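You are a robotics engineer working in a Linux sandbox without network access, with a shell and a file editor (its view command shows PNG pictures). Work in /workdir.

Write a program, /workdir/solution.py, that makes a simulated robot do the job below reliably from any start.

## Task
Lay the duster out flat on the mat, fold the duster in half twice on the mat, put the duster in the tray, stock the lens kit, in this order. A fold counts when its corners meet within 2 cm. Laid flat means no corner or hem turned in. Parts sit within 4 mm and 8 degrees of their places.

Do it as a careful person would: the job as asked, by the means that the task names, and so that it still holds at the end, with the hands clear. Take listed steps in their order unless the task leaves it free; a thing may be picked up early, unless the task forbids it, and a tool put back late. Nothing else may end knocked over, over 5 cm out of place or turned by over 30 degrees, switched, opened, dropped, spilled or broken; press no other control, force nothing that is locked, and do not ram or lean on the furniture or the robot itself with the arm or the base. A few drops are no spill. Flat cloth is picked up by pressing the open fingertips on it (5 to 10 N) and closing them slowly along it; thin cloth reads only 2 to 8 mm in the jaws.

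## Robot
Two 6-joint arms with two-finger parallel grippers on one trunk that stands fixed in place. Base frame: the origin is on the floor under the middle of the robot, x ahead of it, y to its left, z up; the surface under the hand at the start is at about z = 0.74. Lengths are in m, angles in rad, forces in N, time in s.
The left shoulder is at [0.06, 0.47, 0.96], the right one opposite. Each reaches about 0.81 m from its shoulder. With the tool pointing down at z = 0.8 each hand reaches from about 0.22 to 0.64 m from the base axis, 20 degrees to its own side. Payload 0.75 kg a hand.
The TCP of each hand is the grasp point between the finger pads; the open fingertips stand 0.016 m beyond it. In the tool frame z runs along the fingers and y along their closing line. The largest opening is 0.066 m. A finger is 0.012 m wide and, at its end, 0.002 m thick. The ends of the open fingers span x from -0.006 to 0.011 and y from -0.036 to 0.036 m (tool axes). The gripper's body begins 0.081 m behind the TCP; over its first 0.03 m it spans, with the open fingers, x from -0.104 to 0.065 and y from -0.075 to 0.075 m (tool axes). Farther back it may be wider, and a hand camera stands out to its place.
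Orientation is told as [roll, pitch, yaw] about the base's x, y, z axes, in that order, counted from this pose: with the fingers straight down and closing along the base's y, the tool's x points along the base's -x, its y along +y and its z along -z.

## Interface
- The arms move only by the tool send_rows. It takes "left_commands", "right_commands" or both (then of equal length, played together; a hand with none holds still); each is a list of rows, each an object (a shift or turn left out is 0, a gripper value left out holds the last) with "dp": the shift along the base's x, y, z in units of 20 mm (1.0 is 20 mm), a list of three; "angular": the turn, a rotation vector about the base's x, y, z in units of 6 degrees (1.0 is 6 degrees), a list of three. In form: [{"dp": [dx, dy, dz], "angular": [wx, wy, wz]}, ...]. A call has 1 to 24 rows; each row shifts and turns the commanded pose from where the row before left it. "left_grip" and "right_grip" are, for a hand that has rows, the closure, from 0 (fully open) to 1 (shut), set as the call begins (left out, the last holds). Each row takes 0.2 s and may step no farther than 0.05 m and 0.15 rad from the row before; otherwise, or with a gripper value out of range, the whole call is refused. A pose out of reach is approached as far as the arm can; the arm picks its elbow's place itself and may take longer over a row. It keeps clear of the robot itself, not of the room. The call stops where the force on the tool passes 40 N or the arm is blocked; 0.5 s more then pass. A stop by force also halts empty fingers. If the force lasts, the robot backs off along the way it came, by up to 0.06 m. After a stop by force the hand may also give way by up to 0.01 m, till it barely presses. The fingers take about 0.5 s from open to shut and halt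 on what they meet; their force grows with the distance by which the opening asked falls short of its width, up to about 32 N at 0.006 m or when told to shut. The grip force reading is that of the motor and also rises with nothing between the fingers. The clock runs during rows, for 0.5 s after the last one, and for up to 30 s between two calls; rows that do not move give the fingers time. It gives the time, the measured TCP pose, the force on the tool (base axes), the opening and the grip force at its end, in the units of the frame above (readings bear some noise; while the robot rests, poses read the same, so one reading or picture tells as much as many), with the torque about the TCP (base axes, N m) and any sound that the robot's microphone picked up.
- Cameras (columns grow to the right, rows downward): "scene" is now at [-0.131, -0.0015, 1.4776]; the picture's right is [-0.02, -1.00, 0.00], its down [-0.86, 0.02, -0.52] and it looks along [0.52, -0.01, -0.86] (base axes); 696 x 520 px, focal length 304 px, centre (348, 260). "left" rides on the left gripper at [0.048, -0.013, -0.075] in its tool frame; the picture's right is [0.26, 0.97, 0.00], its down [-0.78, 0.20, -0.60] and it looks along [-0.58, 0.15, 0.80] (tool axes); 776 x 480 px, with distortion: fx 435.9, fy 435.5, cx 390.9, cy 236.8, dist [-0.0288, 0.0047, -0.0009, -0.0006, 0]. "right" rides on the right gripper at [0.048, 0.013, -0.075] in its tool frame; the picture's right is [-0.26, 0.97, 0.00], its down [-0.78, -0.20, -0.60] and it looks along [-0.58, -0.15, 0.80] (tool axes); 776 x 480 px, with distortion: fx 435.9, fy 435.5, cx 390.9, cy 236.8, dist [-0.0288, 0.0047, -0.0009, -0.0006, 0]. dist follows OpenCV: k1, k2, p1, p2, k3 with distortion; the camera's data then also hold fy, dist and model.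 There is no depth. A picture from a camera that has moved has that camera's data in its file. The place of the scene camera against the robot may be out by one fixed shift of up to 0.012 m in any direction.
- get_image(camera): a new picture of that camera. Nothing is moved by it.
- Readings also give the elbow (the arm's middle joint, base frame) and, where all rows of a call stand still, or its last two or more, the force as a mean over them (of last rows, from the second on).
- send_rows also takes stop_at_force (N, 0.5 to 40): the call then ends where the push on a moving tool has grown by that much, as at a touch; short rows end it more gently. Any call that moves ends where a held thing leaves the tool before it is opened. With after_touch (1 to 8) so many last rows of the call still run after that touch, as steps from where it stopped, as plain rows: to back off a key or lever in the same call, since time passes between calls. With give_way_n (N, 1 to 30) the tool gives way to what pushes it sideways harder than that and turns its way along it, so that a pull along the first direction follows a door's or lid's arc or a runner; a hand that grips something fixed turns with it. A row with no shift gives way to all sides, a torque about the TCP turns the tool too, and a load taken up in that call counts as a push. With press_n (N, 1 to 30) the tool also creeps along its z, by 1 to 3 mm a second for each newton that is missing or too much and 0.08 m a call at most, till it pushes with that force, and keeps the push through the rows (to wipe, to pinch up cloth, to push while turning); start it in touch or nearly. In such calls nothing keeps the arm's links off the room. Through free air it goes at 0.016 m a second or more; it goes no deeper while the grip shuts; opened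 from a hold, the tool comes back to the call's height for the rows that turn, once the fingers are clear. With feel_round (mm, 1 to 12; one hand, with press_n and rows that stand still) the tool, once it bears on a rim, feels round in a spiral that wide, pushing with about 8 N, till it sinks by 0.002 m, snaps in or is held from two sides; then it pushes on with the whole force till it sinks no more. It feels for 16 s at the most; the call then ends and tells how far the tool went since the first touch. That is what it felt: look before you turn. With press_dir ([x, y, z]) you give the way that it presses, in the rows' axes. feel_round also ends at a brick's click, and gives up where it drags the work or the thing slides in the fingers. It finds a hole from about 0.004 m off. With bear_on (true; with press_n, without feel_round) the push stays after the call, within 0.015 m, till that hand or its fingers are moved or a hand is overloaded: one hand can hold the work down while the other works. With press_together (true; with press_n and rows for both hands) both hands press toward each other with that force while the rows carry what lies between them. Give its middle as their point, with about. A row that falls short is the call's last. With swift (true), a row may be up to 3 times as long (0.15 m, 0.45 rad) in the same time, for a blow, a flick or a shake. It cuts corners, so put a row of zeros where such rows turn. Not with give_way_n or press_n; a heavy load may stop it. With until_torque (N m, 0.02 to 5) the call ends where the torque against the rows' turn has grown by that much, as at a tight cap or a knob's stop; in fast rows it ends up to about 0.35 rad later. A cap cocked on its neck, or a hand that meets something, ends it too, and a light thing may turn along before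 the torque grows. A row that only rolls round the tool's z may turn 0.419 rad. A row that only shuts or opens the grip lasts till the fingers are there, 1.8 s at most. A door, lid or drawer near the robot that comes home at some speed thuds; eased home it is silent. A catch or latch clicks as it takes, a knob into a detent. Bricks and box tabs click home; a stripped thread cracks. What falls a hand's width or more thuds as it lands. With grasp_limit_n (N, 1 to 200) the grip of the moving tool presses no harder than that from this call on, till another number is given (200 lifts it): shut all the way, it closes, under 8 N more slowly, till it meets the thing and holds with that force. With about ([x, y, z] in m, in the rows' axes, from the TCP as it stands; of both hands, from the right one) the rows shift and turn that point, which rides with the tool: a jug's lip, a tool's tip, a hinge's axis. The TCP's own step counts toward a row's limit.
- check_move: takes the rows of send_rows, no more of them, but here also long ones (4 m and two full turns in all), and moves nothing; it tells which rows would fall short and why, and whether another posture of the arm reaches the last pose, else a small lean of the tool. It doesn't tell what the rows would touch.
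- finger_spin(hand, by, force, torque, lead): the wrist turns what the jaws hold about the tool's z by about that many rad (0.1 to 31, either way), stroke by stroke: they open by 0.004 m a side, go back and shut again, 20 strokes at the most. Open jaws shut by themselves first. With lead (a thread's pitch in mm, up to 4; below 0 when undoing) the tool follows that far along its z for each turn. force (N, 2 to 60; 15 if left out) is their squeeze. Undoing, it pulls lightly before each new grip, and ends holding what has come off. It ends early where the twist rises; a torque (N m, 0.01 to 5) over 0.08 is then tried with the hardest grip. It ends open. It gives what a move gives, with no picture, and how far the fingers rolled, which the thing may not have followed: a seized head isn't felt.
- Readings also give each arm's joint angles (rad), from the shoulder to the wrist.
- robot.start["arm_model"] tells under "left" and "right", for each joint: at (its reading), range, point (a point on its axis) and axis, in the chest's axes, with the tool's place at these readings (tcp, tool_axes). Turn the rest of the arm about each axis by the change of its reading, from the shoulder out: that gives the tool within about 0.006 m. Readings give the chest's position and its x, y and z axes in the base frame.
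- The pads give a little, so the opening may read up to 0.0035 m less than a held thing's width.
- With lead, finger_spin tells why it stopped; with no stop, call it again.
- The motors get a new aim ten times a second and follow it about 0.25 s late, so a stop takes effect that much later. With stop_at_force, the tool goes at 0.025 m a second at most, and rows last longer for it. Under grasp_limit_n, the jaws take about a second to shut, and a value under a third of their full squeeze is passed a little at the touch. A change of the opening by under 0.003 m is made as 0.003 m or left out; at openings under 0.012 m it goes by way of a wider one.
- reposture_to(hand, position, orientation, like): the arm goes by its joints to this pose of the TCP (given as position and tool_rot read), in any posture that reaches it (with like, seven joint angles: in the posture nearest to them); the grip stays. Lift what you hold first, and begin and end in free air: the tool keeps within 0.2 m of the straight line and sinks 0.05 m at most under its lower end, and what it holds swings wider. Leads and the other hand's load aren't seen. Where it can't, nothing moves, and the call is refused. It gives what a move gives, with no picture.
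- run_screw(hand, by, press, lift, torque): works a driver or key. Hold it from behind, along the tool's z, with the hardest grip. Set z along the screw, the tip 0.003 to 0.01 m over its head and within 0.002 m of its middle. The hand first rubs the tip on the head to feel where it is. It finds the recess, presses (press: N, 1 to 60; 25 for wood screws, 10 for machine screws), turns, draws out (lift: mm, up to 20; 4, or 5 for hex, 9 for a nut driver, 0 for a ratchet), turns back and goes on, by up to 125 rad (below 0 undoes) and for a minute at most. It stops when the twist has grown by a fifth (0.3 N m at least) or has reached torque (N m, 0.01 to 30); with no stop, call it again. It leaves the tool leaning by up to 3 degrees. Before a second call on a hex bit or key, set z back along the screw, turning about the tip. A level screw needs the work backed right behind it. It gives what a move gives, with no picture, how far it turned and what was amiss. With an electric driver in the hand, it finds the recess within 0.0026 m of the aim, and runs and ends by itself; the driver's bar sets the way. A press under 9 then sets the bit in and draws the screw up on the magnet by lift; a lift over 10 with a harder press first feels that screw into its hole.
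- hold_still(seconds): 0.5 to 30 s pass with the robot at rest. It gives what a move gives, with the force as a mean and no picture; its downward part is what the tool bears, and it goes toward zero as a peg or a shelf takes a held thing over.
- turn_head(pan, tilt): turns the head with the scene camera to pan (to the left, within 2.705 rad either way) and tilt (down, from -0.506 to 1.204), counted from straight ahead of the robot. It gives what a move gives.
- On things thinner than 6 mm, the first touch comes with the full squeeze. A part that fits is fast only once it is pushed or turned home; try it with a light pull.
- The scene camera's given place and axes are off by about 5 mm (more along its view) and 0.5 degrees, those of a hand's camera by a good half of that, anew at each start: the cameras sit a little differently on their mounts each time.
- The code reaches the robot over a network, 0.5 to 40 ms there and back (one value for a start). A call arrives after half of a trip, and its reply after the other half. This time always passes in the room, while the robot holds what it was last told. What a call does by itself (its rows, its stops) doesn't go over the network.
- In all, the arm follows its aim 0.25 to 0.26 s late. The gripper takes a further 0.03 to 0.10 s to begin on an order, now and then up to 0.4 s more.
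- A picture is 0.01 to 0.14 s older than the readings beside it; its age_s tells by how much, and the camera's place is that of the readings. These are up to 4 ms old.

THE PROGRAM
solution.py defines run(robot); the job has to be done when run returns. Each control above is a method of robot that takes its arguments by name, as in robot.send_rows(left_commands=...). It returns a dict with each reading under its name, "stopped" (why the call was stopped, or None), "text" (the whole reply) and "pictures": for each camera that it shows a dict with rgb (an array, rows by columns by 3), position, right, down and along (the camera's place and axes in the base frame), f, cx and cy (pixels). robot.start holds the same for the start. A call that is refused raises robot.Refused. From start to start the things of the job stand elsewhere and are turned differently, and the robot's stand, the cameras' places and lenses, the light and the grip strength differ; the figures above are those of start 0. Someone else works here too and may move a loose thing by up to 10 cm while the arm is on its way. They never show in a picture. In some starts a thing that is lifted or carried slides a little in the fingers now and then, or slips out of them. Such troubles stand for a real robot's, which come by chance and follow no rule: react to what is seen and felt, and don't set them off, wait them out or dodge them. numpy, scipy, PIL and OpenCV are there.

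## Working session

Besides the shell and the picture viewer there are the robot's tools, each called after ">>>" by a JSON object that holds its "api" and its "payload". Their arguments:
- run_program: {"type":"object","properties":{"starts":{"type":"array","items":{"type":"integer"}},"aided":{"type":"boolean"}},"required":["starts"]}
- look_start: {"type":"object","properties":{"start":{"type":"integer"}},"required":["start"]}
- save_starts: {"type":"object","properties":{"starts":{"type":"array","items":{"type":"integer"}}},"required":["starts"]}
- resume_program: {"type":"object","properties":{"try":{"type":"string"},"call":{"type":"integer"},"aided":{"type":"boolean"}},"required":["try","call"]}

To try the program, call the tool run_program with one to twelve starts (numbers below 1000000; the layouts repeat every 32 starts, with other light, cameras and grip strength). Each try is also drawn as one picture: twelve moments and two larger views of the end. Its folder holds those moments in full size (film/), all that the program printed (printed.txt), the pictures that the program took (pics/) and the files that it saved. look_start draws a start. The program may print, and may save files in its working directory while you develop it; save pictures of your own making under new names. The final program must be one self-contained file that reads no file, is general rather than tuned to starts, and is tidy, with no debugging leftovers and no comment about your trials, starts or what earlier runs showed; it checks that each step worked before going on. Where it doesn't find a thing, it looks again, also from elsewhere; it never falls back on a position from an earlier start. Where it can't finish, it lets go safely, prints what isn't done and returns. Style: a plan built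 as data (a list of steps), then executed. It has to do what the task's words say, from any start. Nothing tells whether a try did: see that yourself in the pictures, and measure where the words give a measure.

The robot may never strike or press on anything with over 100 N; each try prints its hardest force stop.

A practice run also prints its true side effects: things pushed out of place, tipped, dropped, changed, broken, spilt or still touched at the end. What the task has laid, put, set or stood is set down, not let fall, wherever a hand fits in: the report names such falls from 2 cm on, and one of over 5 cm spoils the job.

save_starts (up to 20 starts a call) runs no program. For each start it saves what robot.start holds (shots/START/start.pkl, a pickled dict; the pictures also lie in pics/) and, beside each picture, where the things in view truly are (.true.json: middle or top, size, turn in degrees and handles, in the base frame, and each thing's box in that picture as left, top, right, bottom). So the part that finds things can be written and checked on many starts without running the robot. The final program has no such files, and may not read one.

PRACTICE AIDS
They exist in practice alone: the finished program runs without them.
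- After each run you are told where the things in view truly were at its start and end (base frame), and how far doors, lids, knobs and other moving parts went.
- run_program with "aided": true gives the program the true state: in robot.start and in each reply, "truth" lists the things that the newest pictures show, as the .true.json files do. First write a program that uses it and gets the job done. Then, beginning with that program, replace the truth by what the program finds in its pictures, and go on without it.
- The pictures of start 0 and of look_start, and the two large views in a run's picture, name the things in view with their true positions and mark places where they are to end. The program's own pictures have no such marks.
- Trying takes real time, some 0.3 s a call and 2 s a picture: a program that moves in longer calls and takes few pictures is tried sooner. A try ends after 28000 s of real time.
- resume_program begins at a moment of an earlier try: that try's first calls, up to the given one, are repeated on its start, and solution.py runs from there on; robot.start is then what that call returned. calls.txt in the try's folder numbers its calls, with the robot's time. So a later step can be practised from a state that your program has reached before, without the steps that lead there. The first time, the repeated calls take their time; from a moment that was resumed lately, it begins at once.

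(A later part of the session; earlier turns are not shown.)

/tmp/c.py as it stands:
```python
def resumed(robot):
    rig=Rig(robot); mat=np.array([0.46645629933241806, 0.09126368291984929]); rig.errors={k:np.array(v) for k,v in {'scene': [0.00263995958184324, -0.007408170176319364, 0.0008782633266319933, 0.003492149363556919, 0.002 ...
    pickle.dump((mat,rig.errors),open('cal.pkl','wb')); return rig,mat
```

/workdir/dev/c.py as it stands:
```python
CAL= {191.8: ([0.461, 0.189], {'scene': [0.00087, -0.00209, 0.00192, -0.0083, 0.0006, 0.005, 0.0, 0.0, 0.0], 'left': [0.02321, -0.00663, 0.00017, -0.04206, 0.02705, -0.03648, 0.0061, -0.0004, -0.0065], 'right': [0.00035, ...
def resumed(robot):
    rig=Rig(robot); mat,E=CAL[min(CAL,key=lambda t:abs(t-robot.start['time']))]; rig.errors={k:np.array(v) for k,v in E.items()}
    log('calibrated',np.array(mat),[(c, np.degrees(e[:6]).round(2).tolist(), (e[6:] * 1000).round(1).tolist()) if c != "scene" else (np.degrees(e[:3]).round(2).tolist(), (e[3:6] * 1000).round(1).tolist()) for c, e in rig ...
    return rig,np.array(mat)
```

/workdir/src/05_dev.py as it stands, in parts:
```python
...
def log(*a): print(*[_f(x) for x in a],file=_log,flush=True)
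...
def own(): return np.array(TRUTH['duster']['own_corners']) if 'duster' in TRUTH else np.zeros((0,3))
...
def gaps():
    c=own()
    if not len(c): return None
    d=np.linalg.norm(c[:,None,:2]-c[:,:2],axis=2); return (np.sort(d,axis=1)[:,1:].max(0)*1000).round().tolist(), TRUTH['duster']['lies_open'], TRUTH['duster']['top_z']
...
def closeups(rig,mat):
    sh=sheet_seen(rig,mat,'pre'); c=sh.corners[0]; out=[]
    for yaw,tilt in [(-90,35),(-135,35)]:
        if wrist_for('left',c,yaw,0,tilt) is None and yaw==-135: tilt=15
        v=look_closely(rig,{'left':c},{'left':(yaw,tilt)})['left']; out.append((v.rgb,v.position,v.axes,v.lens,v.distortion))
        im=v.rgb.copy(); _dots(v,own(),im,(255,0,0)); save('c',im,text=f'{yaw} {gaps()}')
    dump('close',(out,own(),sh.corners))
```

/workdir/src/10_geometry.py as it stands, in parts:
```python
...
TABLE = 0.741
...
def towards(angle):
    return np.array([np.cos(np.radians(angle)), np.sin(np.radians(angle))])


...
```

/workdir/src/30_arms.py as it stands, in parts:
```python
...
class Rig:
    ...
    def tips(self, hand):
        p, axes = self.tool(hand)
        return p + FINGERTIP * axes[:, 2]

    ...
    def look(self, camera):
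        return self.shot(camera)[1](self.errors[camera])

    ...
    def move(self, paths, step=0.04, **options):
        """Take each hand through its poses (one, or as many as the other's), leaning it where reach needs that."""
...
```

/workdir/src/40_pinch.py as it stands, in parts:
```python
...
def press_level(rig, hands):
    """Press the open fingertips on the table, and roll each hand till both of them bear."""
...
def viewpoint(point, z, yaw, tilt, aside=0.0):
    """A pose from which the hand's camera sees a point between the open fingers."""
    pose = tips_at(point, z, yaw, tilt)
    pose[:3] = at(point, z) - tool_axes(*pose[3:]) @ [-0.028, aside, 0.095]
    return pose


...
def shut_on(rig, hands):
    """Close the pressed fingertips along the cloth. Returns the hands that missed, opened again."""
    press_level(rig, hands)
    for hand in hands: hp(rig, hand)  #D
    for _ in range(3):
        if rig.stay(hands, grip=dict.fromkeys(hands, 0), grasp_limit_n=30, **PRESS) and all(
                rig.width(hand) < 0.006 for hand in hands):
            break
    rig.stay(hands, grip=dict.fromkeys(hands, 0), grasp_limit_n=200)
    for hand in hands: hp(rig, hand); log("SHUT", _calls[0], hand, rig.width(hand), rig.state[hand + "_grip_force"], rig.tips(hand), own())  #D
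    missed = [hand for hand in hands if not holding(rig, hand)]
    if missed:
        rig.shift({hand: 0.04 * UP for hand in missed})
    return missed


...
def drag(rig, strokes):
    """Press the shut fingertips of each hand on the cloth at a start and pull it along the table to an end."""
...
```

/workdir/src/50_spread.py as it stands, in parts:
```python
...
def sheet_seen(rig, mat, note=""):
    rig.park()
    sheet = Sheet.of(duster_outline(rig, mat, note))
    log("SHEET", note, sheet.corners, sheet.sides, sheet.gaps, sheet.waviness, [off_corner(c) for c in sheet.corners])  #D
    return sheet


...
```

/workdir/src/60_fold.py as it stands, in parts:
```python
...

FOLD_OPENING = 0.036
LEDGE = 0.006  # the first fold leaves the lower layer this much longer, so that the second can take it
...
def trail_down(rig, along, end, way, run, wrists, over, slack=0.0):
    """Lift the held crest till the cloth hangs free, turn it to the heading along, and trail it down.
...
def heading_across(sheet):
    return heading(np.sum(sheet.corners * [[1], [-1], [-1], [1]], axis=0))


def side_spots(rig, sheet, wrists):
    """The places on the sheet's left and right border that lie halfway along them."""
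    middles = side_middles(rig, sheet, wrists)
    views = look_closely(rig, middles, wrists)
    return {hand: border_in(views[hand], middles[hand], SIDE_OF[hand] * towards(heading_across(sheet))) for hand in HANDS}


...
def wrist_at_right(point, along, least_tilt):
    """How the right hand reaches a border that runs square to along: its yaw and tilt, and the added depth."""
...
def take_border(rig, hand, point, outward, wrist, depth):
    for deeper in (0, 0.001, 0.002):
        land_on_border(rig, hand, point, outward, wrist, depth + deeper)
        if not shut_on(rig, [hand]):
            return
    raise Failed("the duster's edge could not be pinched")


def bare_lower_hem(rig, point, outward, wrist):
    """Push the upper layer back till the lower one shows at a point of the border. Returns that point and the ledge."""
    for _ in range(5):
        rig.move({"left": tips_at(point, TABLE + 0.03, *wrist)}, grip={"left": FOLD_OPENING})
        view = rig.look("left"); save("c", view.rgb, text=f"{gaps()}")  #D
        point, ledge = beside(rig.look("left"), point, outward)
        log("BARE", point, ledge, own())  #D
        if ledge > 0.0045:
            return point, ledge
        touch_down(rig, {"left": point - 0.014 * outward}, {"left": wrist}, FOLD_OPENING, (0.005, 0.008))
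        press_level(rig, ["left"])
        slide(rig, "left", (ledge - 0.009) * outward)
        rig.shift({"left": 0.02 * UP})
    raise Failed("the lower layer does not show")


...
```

```bash
cd /workdir; R=$(ls runs | tail -1); echo $R; grep -E '^R |^level|Error' runs/$R/log.txt | cut -c1-200 | head -30; python3 dev/m.py ${R/_start/_} 3 460 h 0 99
```

```text
084_start3
R C0 [[0.596, 0.139, 0.743], [0.588, 0.139, 0.743], [0.281, 0.137, 0.744], [0.278, 0.136, 0.744]]
level [['l', 0.11, 0.72, 15.9, [438.9, 122.1, 745.6]]]
level [['l', 0.9, -0.62, 17.2, [440.4, 121.4, 745.7]]]
level [['l', 0.78, -0.05, 14.8, [440.1, 121.4, 745.7]]]
R 27 [0.4, 0.1, 5.3] 0.0124 [[0, 0, 1], [-3, 1, 0], [18, 11, -3], [0, -1, 2]]
R   back [[0, 0, 1], [-3, 1, 0], [17, 11, -3], [0, -1, 2]]
level [['l', 0.48, -0.02, 15.8, [439.4, 122.2, 744.0]]]
R 18 [-3.4, 3.5, 19.1] 0.0117 [[0, 0, 0], [-1, 0, 0], [6, 3, 0], [0, 0, 0]]
R   back [[0, 0, -1], [2, -2, 0], [4, 3, 0], [0, 0, 0]]
(1380, 700)
```

View /workdir/pics/a.png

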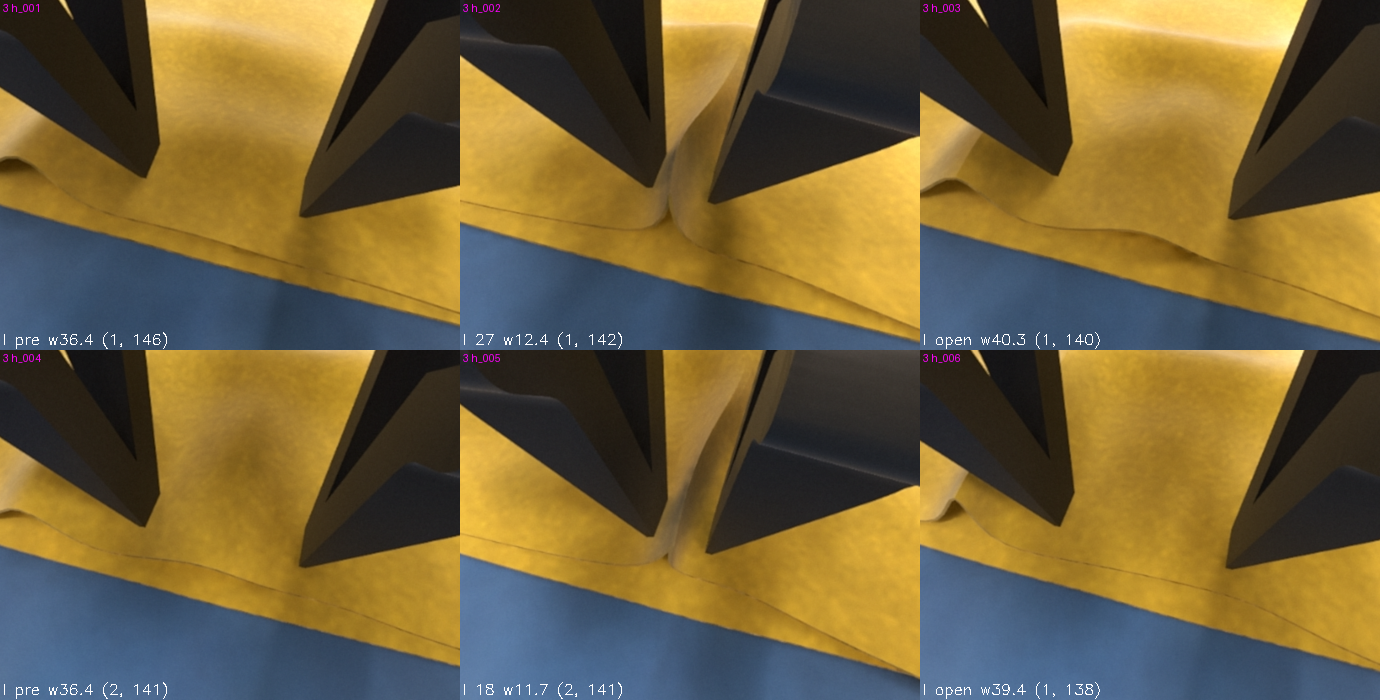

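```bash
cd /workdir && cat > /tmp/g.py <<'EOF'
import re,glob,collections,numpy as np
for run in ('072','083'):
    n=collections.Counter(); pin=collections.Counter(); air=collections.Counter(); kinds=collections.Counter()
    for f in glob.glob(f'/workdir/runs/{run}_start*/log.txt'):
        last={}
        for l in open(f):
            if l.startswith('  >'):
                for h,z,w,g in re.findall(r' ([lr]) \[[-\d.]+, [-\d.]+, ([-\d.]+)\] \[[^]]*\] F\[[^]]*\] w([\d.]+)/([-\d.]+)',l):
                    w,g=float(w),float(g)
                    if h in last and 0.001<last[h][0]<0.012 and last[h][1]>1:
                        k='low' if last[h][1]<8 else 'mid' if last[h][1]<15 else 'high'
                        n[k,'lost' if w<0.0006 else 'kept' if w<0.013 else 'open']+=1
                    last[h]=(w,g)
            m=re.match(r'PINCH \w+ ([\d.]+) \[.*?\] ([\d.]+) \[\d, (\d+)\]',l)
            if m: pin['miss' if float(m[2])<0.0005 else 'near' if int(m[3])<35 else 'far']+=1
            m=re.match(r'AIR \w+ ([\d.]+) ([\d.]+) \[\d, (\d+)\]',l)
            if m: air['miss' if float(m[1])<=0.001 else 'near' if int(m[3])<35 else 'far']+=1
            if l.startswith(('OVER','LAY','NEXT []','SQUARE','HEMS','DONE lay','SHEET flat')): kinds[l[:7] if l.startswith('NEXT') else l.split()[0]]+=1
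    print(run,sorted(n.items()),dict(pin),dict(air),dict(kinds))
EOF
python3 /tmp/g.py; python3 - <<'EOF'
p='/workdir/src/40_pinch.py'; s=open(p).read()
s=s.replace('''opened again."""
    press_level(rig, hands)
''','''opened again."""
''')
open(p,'w').write(s)
p='/workdir/src/60_fold.py'; s=open(p).read()
s=s.replace('''        press_level(rig, ["left"])
''','').replace('FOLD_OPENING = 0.036','FOLD_OPENING = 0.04')
open(p,'w').write(s)
EOF
cat > dev/w12.py <<'EOF'
MAXCALLS[0]=200
def rel(c0): return ((own()-c0)*1000).round().astype(int).tolist()
def run(robot):
    rig,mat=resumed(robot); rig.look('scene'); c0=own(); log('R C0',c0)
    sheet = sheet_seen(rig, mat, "once"); along = heading_across(sheet); across = towards(along)
    right, deeper = wrist_at_right(sheet.corners[1:3].mean(0) + 0.005 * across, along, 32)
    wrists = {"left": (along - 180, 30), "right": right}
    borders = side_spots(rig, sheet, wrists)
    hem, ledge = bare_lower_hem(rig, borders["left"], across, wrists["left"]); log('R ledge',ledge,rel(c0))
    rig.move({"left": viewpoint(hem + 0.04 * across, TABLE + 0.03, along - 180, 40)})
    take_border(rig, "right", borders["right"] - 0.008 * across, -across, wrists["right"], 0.005 + deeper); log('R right',rel(c0))
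    take_border(rig, "left", hem, across, (along-180,17), min(0.65*ledge,0.007)); log('R left',rel(c0))
    end = np.array([mat[0] - 0.13, rig.tips("right")[1]])
    trail_down(rig, 90, end, towards(180), 0.2, {"left": (-180, -25), "right": (right[0] - along, 35)}, 8)
    sh=sheet_seen(rig,mat,'end'); log('R end',own(),gaps()); closeups(rig,mat); c0=own(); c=sh.corners
    for p,d in [(c[1]+[-0.025,0.012],[-0.01,0]),(c[1]+[-0.035,0.012],[0.01,0]),(c[0]+[-0.03,-0.03],[0.008,0]),(c[1]+[-0.025,0.012],[0,-0.01])]:
        drag(rig,{'left':(p,p+d)}); sheet_seen(rig,mat,'drag'); log('R drag',p,d,rel(c0)); c0=own()
EOF
./build.sh /tmp/c.py dev/w12.py
```

```text
072 [(('high', 'kept'), 1123), (('high', 'lost'), 1), (('high', 'open'), 132), (('low', 'kept'), 268), (('low', 'lost'), 6), (('low', 'open'), 27), (('mid', 'kept'), 173), (('mid', 'lost'), 2), (('mid', 'open'), 24)] {'near': 48, 'far': 19, 'miss': 5} {'near': 60, 'far': 38, 'miss': 26} {'LAY': 58, 'OVER': 23, 'SQUARE': 21, 'SHEET': 30, 'DONE': 12, 'HEMS': 18, 'NEXT []': 4}
083 [(('high', 'kept'), 1341), (('high', 'open'), 146), (('low', 'kept'), 334), (('low', 'lost'), 5), (('low', 'open'), 37), (('mid', 'kept'), 104), (('mid', 'open'), 16)] {'far': 28, 'near': 60, 'miss': 9} {'near': 54, 'miss': 28, 'far': 29} {'LAY': 70, 'OVER': 34, 'SQUARE': 29, 'SHEET': 46, 'DONE': 18, 'HEMS': 21}

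built
```

>>> {"api": "resume_program", "payload": {"try": "072_start3", "call": 160, "aided": true}}

```text
start 3: the program ran to its end; ended at 376 s after 127 calls; force stops 0; side effects: none; picture: runs/085_start3/film.png
truly, at the start (base frame, m): duster middle [0.411, 0.043, 0.76], its own corners [[0.383, 0.104, 0.741], [0.418, 0.064, 0.759], [0.461, -0.078, 0.742], [0.361, 0.016, 0.746]], 20% lying open; mat top [0.463, 0.089, 0.741], turned -90.0 degrees; tray top [0.403, -0.236, 0.744], turned -90.0 degrees; lens spray bottle middle [0.622, -0.447, 0.788], turned 27.0 degrees; lens brush middle [0.629, -0.357, 0.79], turned -71.0 degrees; air blower middle [0.317, -0.422, 0.79], turned -60.0 degrees; swab tube middle [0.501, -0.386, 0.78], turned 1.0 degrees; tray middle [0.435, -0.236, 0.752], turned -90.0 degrees
truly, at the end (base frame, m): duster middle [0.413, 0.036, 0.753], its own corners [[0.502, 0.07, 0.745], [0.476, 0.122, 0.741], [0.469, 0.141, 0.741], [0.417, 0.009, 0.741]], 28% lying open; mat top [0.463, 0.089, 0.741], turned -90.0 degrees; tray top [0.403, -0.236, 0.744], turned -90.0 degrees; lens spray bottle middle [0.622, -0.447, 0.788], turned 27.0 degrees; lens brush middle [0.629, -0.357, 0.79], turned -71.0 degrees; air blower middle [0.317, -0.422, 0.79], turned -60.0 degrees; swab tube middle [0.501, -0.386, 0.78], turned 1.0 degrees; thumb nut middle [0.348, 0.434, 0.747], turned -90.0 degrees; screw terminal middle [0.323, 0.584, 0.756], turned -90.0 degrees; thumb nut middle [0.383, 0.499, 0.747], turned -90.0 degrees; thumb nut middle [0.423, 0.434, 0.747], turned -90.0 degrees; screw terminal middle [0.323, 0.616, 0.756], turned -90.0 degrees; tray middle [0.435, -0.236, 0.752], turned -90.0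 degrees; supply module middle [0.473, 0.544, 0.761], turned -95.0 degrees; clamp bar middle [0.538, 0.439, 0.744], turned 0.0 degrees
```

```bash
cd /workdir; R=$(ls runs | tail -1); echo $R; grep -E '^R |^LEDGE|^SLID|^TOUCH|Error' runs/$R/log.txt | cut -c1-200 | head -40; python3 dev/m.py ${R/_start/_} 6 320 c,h,s,v 2 99
```

```text
085_start3
R C0 [[0.596, 0.139, 0.743], [0.588, 0.139, 0.743], [0.281, 0.137, 0.744], [0.278, 0.136, 0.744]]
LEDGE [0.0, 0.0, 0.0, 0.0]
TOUCH ['left', [-1.8, 0.7], [0.5, 0.4, 0.1], [-3.0, 3.4, 8.5]]
SLID [4.277, -9.819] [[0.596, 0.139, 0.743], [0.585, 0.137, 0.743], [0.286, 0.139, 0.744], [0.279, 0.136, 0.745]]
LEDGE [7.0, 6.8, 7.4, 7.4]
R ledge 0.0072 [[0, 0, 0], [-3, -1, 0], [5, 1, 0], [1, 0, 1]]
LEDGE [0.0, 0.0, 0.0, 16.6]
TOUCH ['right', [-1.8, -8.7], [-0.9, 0.5, 0.1], [-3.7, -4.8, 8.0]]
LEDGE [0.0, 0.0, 0.0, 15.0]
TOUCH ['right', [-2.4, -6.8], [-0.3, 0.2, 0.1], [-1.8, -4.6, 9.0]]
LEDGE [5.8, 0.0, 0.0, 6.4]
TOUCH ['right', [-0.2, -0.3], [0.2, -0.1, -0.2], [-3.3, -5.2, 9.7]]
R right [[-1, -7, 0], [-4, -11, 0], [6, -12, 0], [2, -10, 1]]
LEDGE [5.4, 4.0, 3.6, 4.0]
TOUCH ['left', [-0.8, -1.2], [0.0, 0.3, 0.1], [-6.0, 4.5, 10.6]]
LEDGE [4.4, 3.6, 3.6, 3.8]
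TOUCH ['left', [2.0, -2.4], [-0.1, -0.6, 0.0], [-4.5, 3.1, 7.7]]
LEDGE [8.2, 4.4, 4.8, 6.2]
TOUCH ['left', [-0.6, 0.9], [0.1, 0.3, -0.3], [-4.1, 3.1, 8.8]]
R left [[-1, -7, 0], [-10, -6, -1], [22, -1, -3], [3, -10, 2]]
R end [[0.499, 0.075, 0.744], [0.474, 0.123, 0.742], [0.469, 0.141, 0.741], [0.418, 0.008, 0.741]] [[105.0, 128.0, 142.0], 0.29, 0.784]
R drag [0.477, -0.03] [-0.01, 0] [[3, -5, 1], [0, 0, 0], [0, 0, 0], [-1, 1, 0]]
R drag [0.467, -0.03] [0.01, 0] [[0, 0, 0], [0, 0, 0], [0, 0, 0], [0, 0, 0]]
R drag [0.48, 0.117] [0.008, 0] [[0, 0, 0], [2, -1, -1], [0, 0, 0], [0, 0, 0]]
R drag [0.477, -0.03] [0, -0.01] [[0, 0, 0], [0, 0, 0], [0, 0, 0], [0, 0, 0]]
(1920, 1126)
```

View /workdir/pics/a.png

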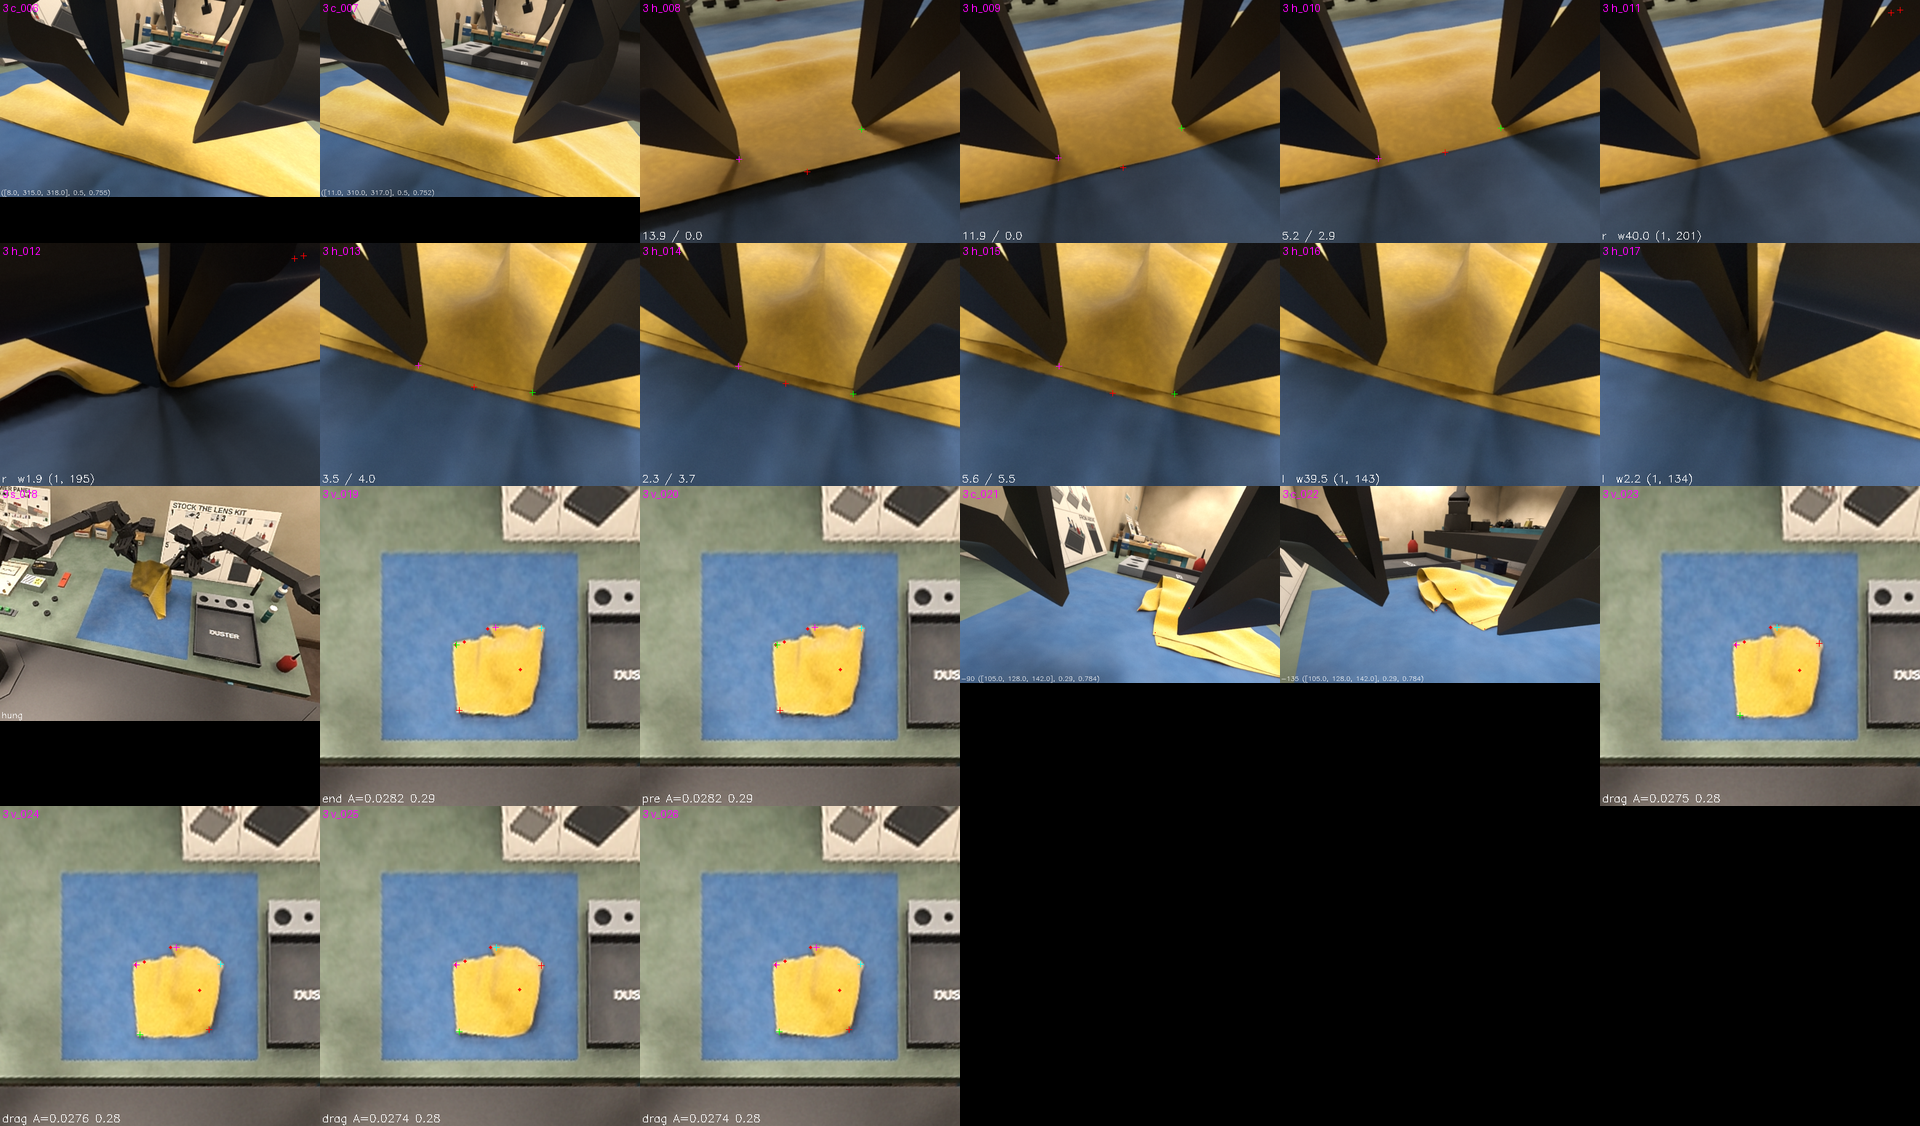

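```bash
cd /workdir; wc -l src/*.py; cat build.sh; cat src/00* src/05_dev.py src/10_geometry.py 2>/dev/null
```

```text
   79 src/05_dev.py
  135 src/10_geometry.py
  161 src/20_pictures.py
   54 src/25_fitting.py
  200 src/30_arms.py
  273 src/40_pinch.py
  433 src/50_spread.py
  214 src/60_fold.py
  175 src/75_kitsight.py
  251 src/80_kit.py
   47 src/85_tray.py
   58 src/90_plan.py
 2080 total
#!/bin/bash
# usage: build.sh [extra files] : development build
cd /workdir; cat src/05_dev.py src/[1-9]*.py "$@" > solution.py; echo; echo 'run = dev(run)' >> solution.py; python3 -m py_compile solution.py && echo built
import time, pickle, traceback
import numpy as np, cv2
_T0=time.time(); _log=open('log.txt','w'); _N=[0]; TRUTH={}; _calls=[0]; MAXCALLS=[150]
def _f(x):
    if isinstance(x,np.ndarray): return np.round(x,3).tolist()
    if isinstance(x,(float,np.floating)): return round(float(x),4)
    if isinstance(x,(list,tuple)): return [_f(y) for y in x]
    if isinstance(x,dict): return {k:_f(y) for k,y in x.items()}
    return x
def log(*a): print(*[_f(x) for x in a],file=_log,flush=True)
def show(rig,hands):
    L=rig.state
    log('  >',_calls[0],L['time'],*[f"{h[0]} {_f(rig.pose(h)[:3])} {rig.pose(h)[3:].round().astype(int).tolist()} F{L[h+'_contact_force']} w{L[h+'_width']}/{L[h+'_grip_force']}" for h in hands],(L['stopped'] or '')[:100],'SHORT '+L['text'][L['text'].find('short by')-90:][:160].replace('\n',' ') if 'short by' in L['text'] else '')
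def save(name,rgb,marks=(),text='',scale=1):
    im=cv2.resize(np.ascontiguousarray(rgb),None,fx=scale,fy=scale,interpolation=cv2.INTER_CUBIC)
    for i,m in enumerate(marks):
        if np.abs(m).max()<1e4: cv2.drawMarker(im,tuple(int(round((v+0.5)*scale)) for v in m),[(255,0,255),(0,255,0),(255,0,0),(0,255,255)][i%4],0,9,1)
    if im.shape[:2]==(480,776): im=np.ascontiguousarray(im[::-1,::-1])
    cv2.putText(im,text,(2,im.shape[0]-6),0,0.5,(255,255,255))
    _N[0]+=1; cv2.imwrite(f'{name}_{_N[0]:03d}.png',im[...,::-1]); log('  pic',f'{name}_{_N[0]:03d}',text,'rt',round(time.time()-_T0))
def dump(name,obj): pickle.dump(obj,open(f'{name}_{_N[0]:03d}_{_calls[0]}.pkl','wb'))
class Spy:
    def __init__(s,r): s._r=r; s.start=r.start; s.Refused=r.Refused; s._t(r.start)
    def _t(s,o):
        for t in o.get('truth') or []: TRUTH[t['name']+('2' if t['name']=='tray' and 'top' in t else '')]=t
    def __getattr__(s,k):
        def f(**kw):
            _calls[0]+=1; assert _calls[0]<MAXCALLS[0],'too many calls'; o=getattr(s._r,k)(**kw); s._t(o); return o
        return f
def dev(fn):
    def run(robot):
        try: fn(Spy(robot))
        except Exception: log(traceback.format_exc()); print('EXC')
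    return run
def own(): return np.array(TRUTH['duster']['own_corners']) if 'duster' in TRUTH else np.zeros((0,3))
def off_corner(p):
    c=own()
    if not len(c): return None
    d=np.linalg.norm(c[:,:len(p)]-p,axis=1); return (int(d.argmin()),round(d.min()*1000))
def hp(rig,h,text=''):
    v=rig.look(h); p,a=rig.tool(h); w=rig.width(h)/2; im=v.rgb.copy()
    for c in own(): cv2.drawMarker(im,tuple(int(x) for x in np.clip(v.project(c),-999,999)),(255,0,0),0,9,1)
    save('h',np.ascontiguousarray(im[::-1,::-1][130:480,160:620]),text=f"{h[0]} {text} w{rig.width(h)*1000:.1f} {off_corner(rig.tips(h))}")
def vp(view,chart,text,marks=()):
    im=chart.rgb.copy(); t=TRUTH.get('duster')
    for i,c in enumerate(own()): cv2.circle(im,tuple(int(round(x)) for x in chart.pixels(view.on_plane(view.project(c)))),2,(255,0,0),-1)
    log('TOP',text,t and (t['own_corners'],t['lies_open'],t['top_z']))
    save('v',im,[chart.pixels(m) for m in marks],f"{text} {t and t['lies_open']}")
def _dots(v,pts,im,col):
    for q in v.project(np.array(pts)): cv2.circle(im,tuple(np.clip(q,-999,1999).round().astype(int).tolist()),1,col,-1)
def kp(v,p,foot,axis,text):
    im=(255*(v.rgb/255.)**0.7).astype(np.uint8); front,side,d,h=[a[0] for a in facing(v,foot[None],axis[None])]
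    z,r,sl,_=p.slices(0.004).T; g=np.arccos(np.clip((r+sl*(h-z))/d,-1,1))
    pts=[foot+zz*axis+rr*(np.cos(a)*front+np.sin(a)*side) for sg in (1,-1) for zz,rr,a in zip(z,r,sg*g)]
    pts+=[foot+zz*axis+rr*(np.cos(a)*front+np.sin(a)*side) for zz,rr in [(0,p.radius)]+[(b[0],b[2]) for b in p.bands] for a in np.linspace(-1.1,1.1,7)]
    _dots(v,pts,im,(0,255,0)); save('k',im,text=text); log('KP',p.name,text)
def kr(v,rack,text):
    im=v.rgb.copy(); _dots(v,placed(rack_edges(0),rack)[0],im,(255,0,255)); save('k',im,text=text); log('KR',rack,text)
def true_gap(p):
    if p.name not in TRUTH or 'tray' not in TRUTH: return None
    tr=TRUTH['tray']; yaw=tr['yaw']+90; r0=np.r_[np.array(tr['centre'][:2])+0.108*towards(yaw),RACK_TOP,yaw]; t=TRUTH[p.name]
    return ((hole_of(p,r0)-np.r_[t['centre'][:2],t['foot_top_z'][0]])*1000).round(),t['tilt']
def sv(rig,t=''): save('s',rig.look('scene').rgb[120:400,200:580],scale=1.5,text=t)
def spread_of():
    c=own()
    if not len(c): return None
    return (np.linalg.norm(c[:,None,:2]-c[:,:2],axis=2).max()*1000).round(), ((c-[*c[0,:2],TABLE])*1000).round().astype(int).tolist()
def gaps():
    c=own()
    if not len(c): return None
    d=np.linalg.norm(c[:,None,:2]-c[:,:2],axis=2); return (np.sort(d,axis=1)[:,1:].max(0)*1000).round().tolist(), TRUTH['duster']['lies_open'], TRUTH['duster']['top_z']
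def sv2(rig,t=''): save('s',rig.look('scene').rgb[0:360,170:530],text=t)
def closeups(rig,mat):
    sh=sheet_seen(rig,mat,'pre'); c=sh.corners[0]; out=[]
    for yaw,tilt in [(-90,35),(-135,35)]:
        if wrist_for('left',c,yaw,0,tilt) is None and yaw==-135: tilt=15
        v=look_closely(rig,{'left':c},{'left':(yaw,tilt)})['left']; out.append((v.rgb,v.position,v.axes,v.lens,v.distortion))
        im=v.rgb.copy(); _dots(v,own(),im,(255,0,0)); save('c',im,text=f'{yaw} {gaps()}')
    dump('close',(out,own(),sh.corners))
"""Spread the duster, fold it twice, lay it in the tray and stock the lens kit.

Lengths are in metres, angles in degrees, places in the base frame.  A hand's
pose is (x, y, z, yaw, lean_x, lean_y): the jaws close at right angles to the
heading yaw, and the fingers lean from straight down towards (lean_x, lean_y).
"""
from dataclasses import dataclass
from functools import partial
from itertools import permutations

import cv2
import numpy as np
from numpy.linalg import norm
from scipy.ndimage import gaussian_filter1d, minimum_filter1d
from scipy.optimize import least_squares
from scipy.spatial.transform import Rotation

HANDS = ("left", "right")
SIDE_OF = {"left": 1, "right": -1}
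SHOULDER = {"left": np.array([0.06, 0.47, 0.96]), "right": np.array([0.06, -0.47, 0.96])}
UPPER_ARM, FOREARM, WRIST_TO_TCP = 0.3059, 0.3, 0.2
FINGERTIP, FULL_OPENING = 0.016, 0.066
PARKED = {"left": (0.25, 0.45, 1.05, -10, 10, 0), "right": (0.25, -0.33, 1.05, 30, 9, 5)}
POSE_SCALE = np.array([1, 1, 1, 0.002, 0.002, 0.002])
UP = np.array([0.0, 0.0, 1.0])
FINGERS_DOWN = np.diag([-1.0, 1.0, -1.0])

TABLE = 0.741
MAT_HALF = np.array([0.19, 0.20])
SIDE = 0.316


class Failed(Exception):
    """A step could not be done."""


# ---------------------------------------------------------------- geometry

def unit(v):
    return np.asarray(v, float) / norm(v)


def heading(v):
    return np.degrees(np.arctan2(v[1], v[0]))


def towards(angle):
    return np.array([np.cos(np.radians(angle)), np.sin(np.radians(angle))])


def wrap(angle):
    return (angle + 180) % 360 - 180


def at(p, z):
    return np.array([p[0], p[1], z], float)


def bearing(hand, p):
    return heading((p[0] - SHOULDER[hand][0], p[1] - SHOULDER[hand][1]))


def turn(rotvec):
    return Rotation.from_rotvec(rotvec).as_matrix()


def turn_between(a, b):
    return Rotation.from_matrix(b @ a.T).as_rotvec()


def leaning(lean_x, lean_y):
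    return turn(np.radians([lean_y, -lean_x, 0]))


def tool_axes(yaw, lean_x, lean_y):
    return leaning(lean_x, lean_y) @ turn(UP * np.radians(yaw)) @ FINGERS_DOWN


def lowest_edge(axes):
    """Where the fingertips first meet the table, from the TCP."""
    return axes @ [np.interp(-axes[2, 0], [-0.15, 0.15], [-0.003, 0.0075]), 0, FINGERTIP]


def tips_at(p, z, yaw, tilt=0, lean=None):
    """The pose with the fingertips over p at height z, tilted towards the heading lean (or yaw)."""
    wrist = np.r_[yaw, tilt * towards(yaw if lean is None else lean)]
    return np.r_[at(p, z) - lowest_edge(tool_axes(*wrist)), wrist]


def posture(hand, p, axes):
    """Joint angles (rad) for a pose, and the tool's twist per radian of each joint."""
    shoulder, along = SHOULDER[hand], axes[:, 2]
    wrist = p - WRIST_TO_TCP * along
    span = wrist - shoulder
    length = np.clip(norm(span), 0.05, UPPER_ARM + FOREARM - 1e-4)
    outward = unit(at(span, 0))
    sideways = np.cross(UP, outward)
    lean = np.arctan2(span @ outward, span[2]) - np.arccos(
        (UPPER_ARM ** 2 + length ** 2 - FOREARM ** 2) / (2 * UPPER_ARM * length))
    bend = np.arccos((length ** 2 - UPPER_ARM ** 2 - FOREARM ** 2) / (2 * UPPER_ARM * FOREARM))
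    elbow = shoulder + UPPER_ARM * (outward * np.sin(lean) + UP * np.cos(lean))
    forearm = outward * np.sin(lean + bend) + UP * np.cos(lean + bend)
    hinge = unit(np.cross(forearm, along) + 1e-9)
    angles = np.array([
        np.arctan2(span[1], span[0]), lean, bend,
        np.arctan2(sideways @ along, np.cross(sideways, forearm) @ along),
        np.arccos(np.clip(forearm @ along, -1, 1)),
        np.arctan2(np.cross(hinge, axes[:, 1]) @ along, hinge @ axes[:, 1])])
    about = np.array([UP, sideways, sideways, forearm, hinge, along])
    levers = p - np.array([shoulder, shoulder, elbow, wrist, wrist, wrist])
    return angles, np.c_[about, np.cross(about, levers)].T


def reachable(hand, pose, least_bend=0.4):
    """Whether a pose keeps clear of joint limits, full stretch and a straight wrist."""
    angles, _ = posture(hand, np.asarray(pose[:3], float), tool_axes(*pose[3:]))
    roll = 2.7 if pose[2] > 0.9 else 1.5
    return bool(np.all(angles > [-1.7, -1.5, least_bend, -roll, 0.22, -2.85])
                and np.all(angles < [1.7, 1.37, 2.45, roll, 2.05, 2.85]))


def leant(pose, lean):
    """The pose with that much more lean, turned about the fingertips."""
    wrist = pose[3:] + np.r_[0, lean]
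    return np.r_[pose[:3] + FINGERTIP * (tool_axes(*pose[3:]) - tool_axes(*wrist))[:, 2], wrist]


def within_reach(hand, pose):
    """The pose with the least added lean at which it is reachable; high up, with room to spare."""
    outward = towards(bearing(hand, pose))
    for least_bend in (np.interp(pose[2], [0.83, 0.95], [0.4, 0.75]), 0.55, 0.4, 0.25):
        for extra in sorted(range(-40, 82, 2), key=abs):
            if reachable(hand, leant(pose, extra * outward), least_bend):
                return leant(pose, extra * outward)
    return pose
```

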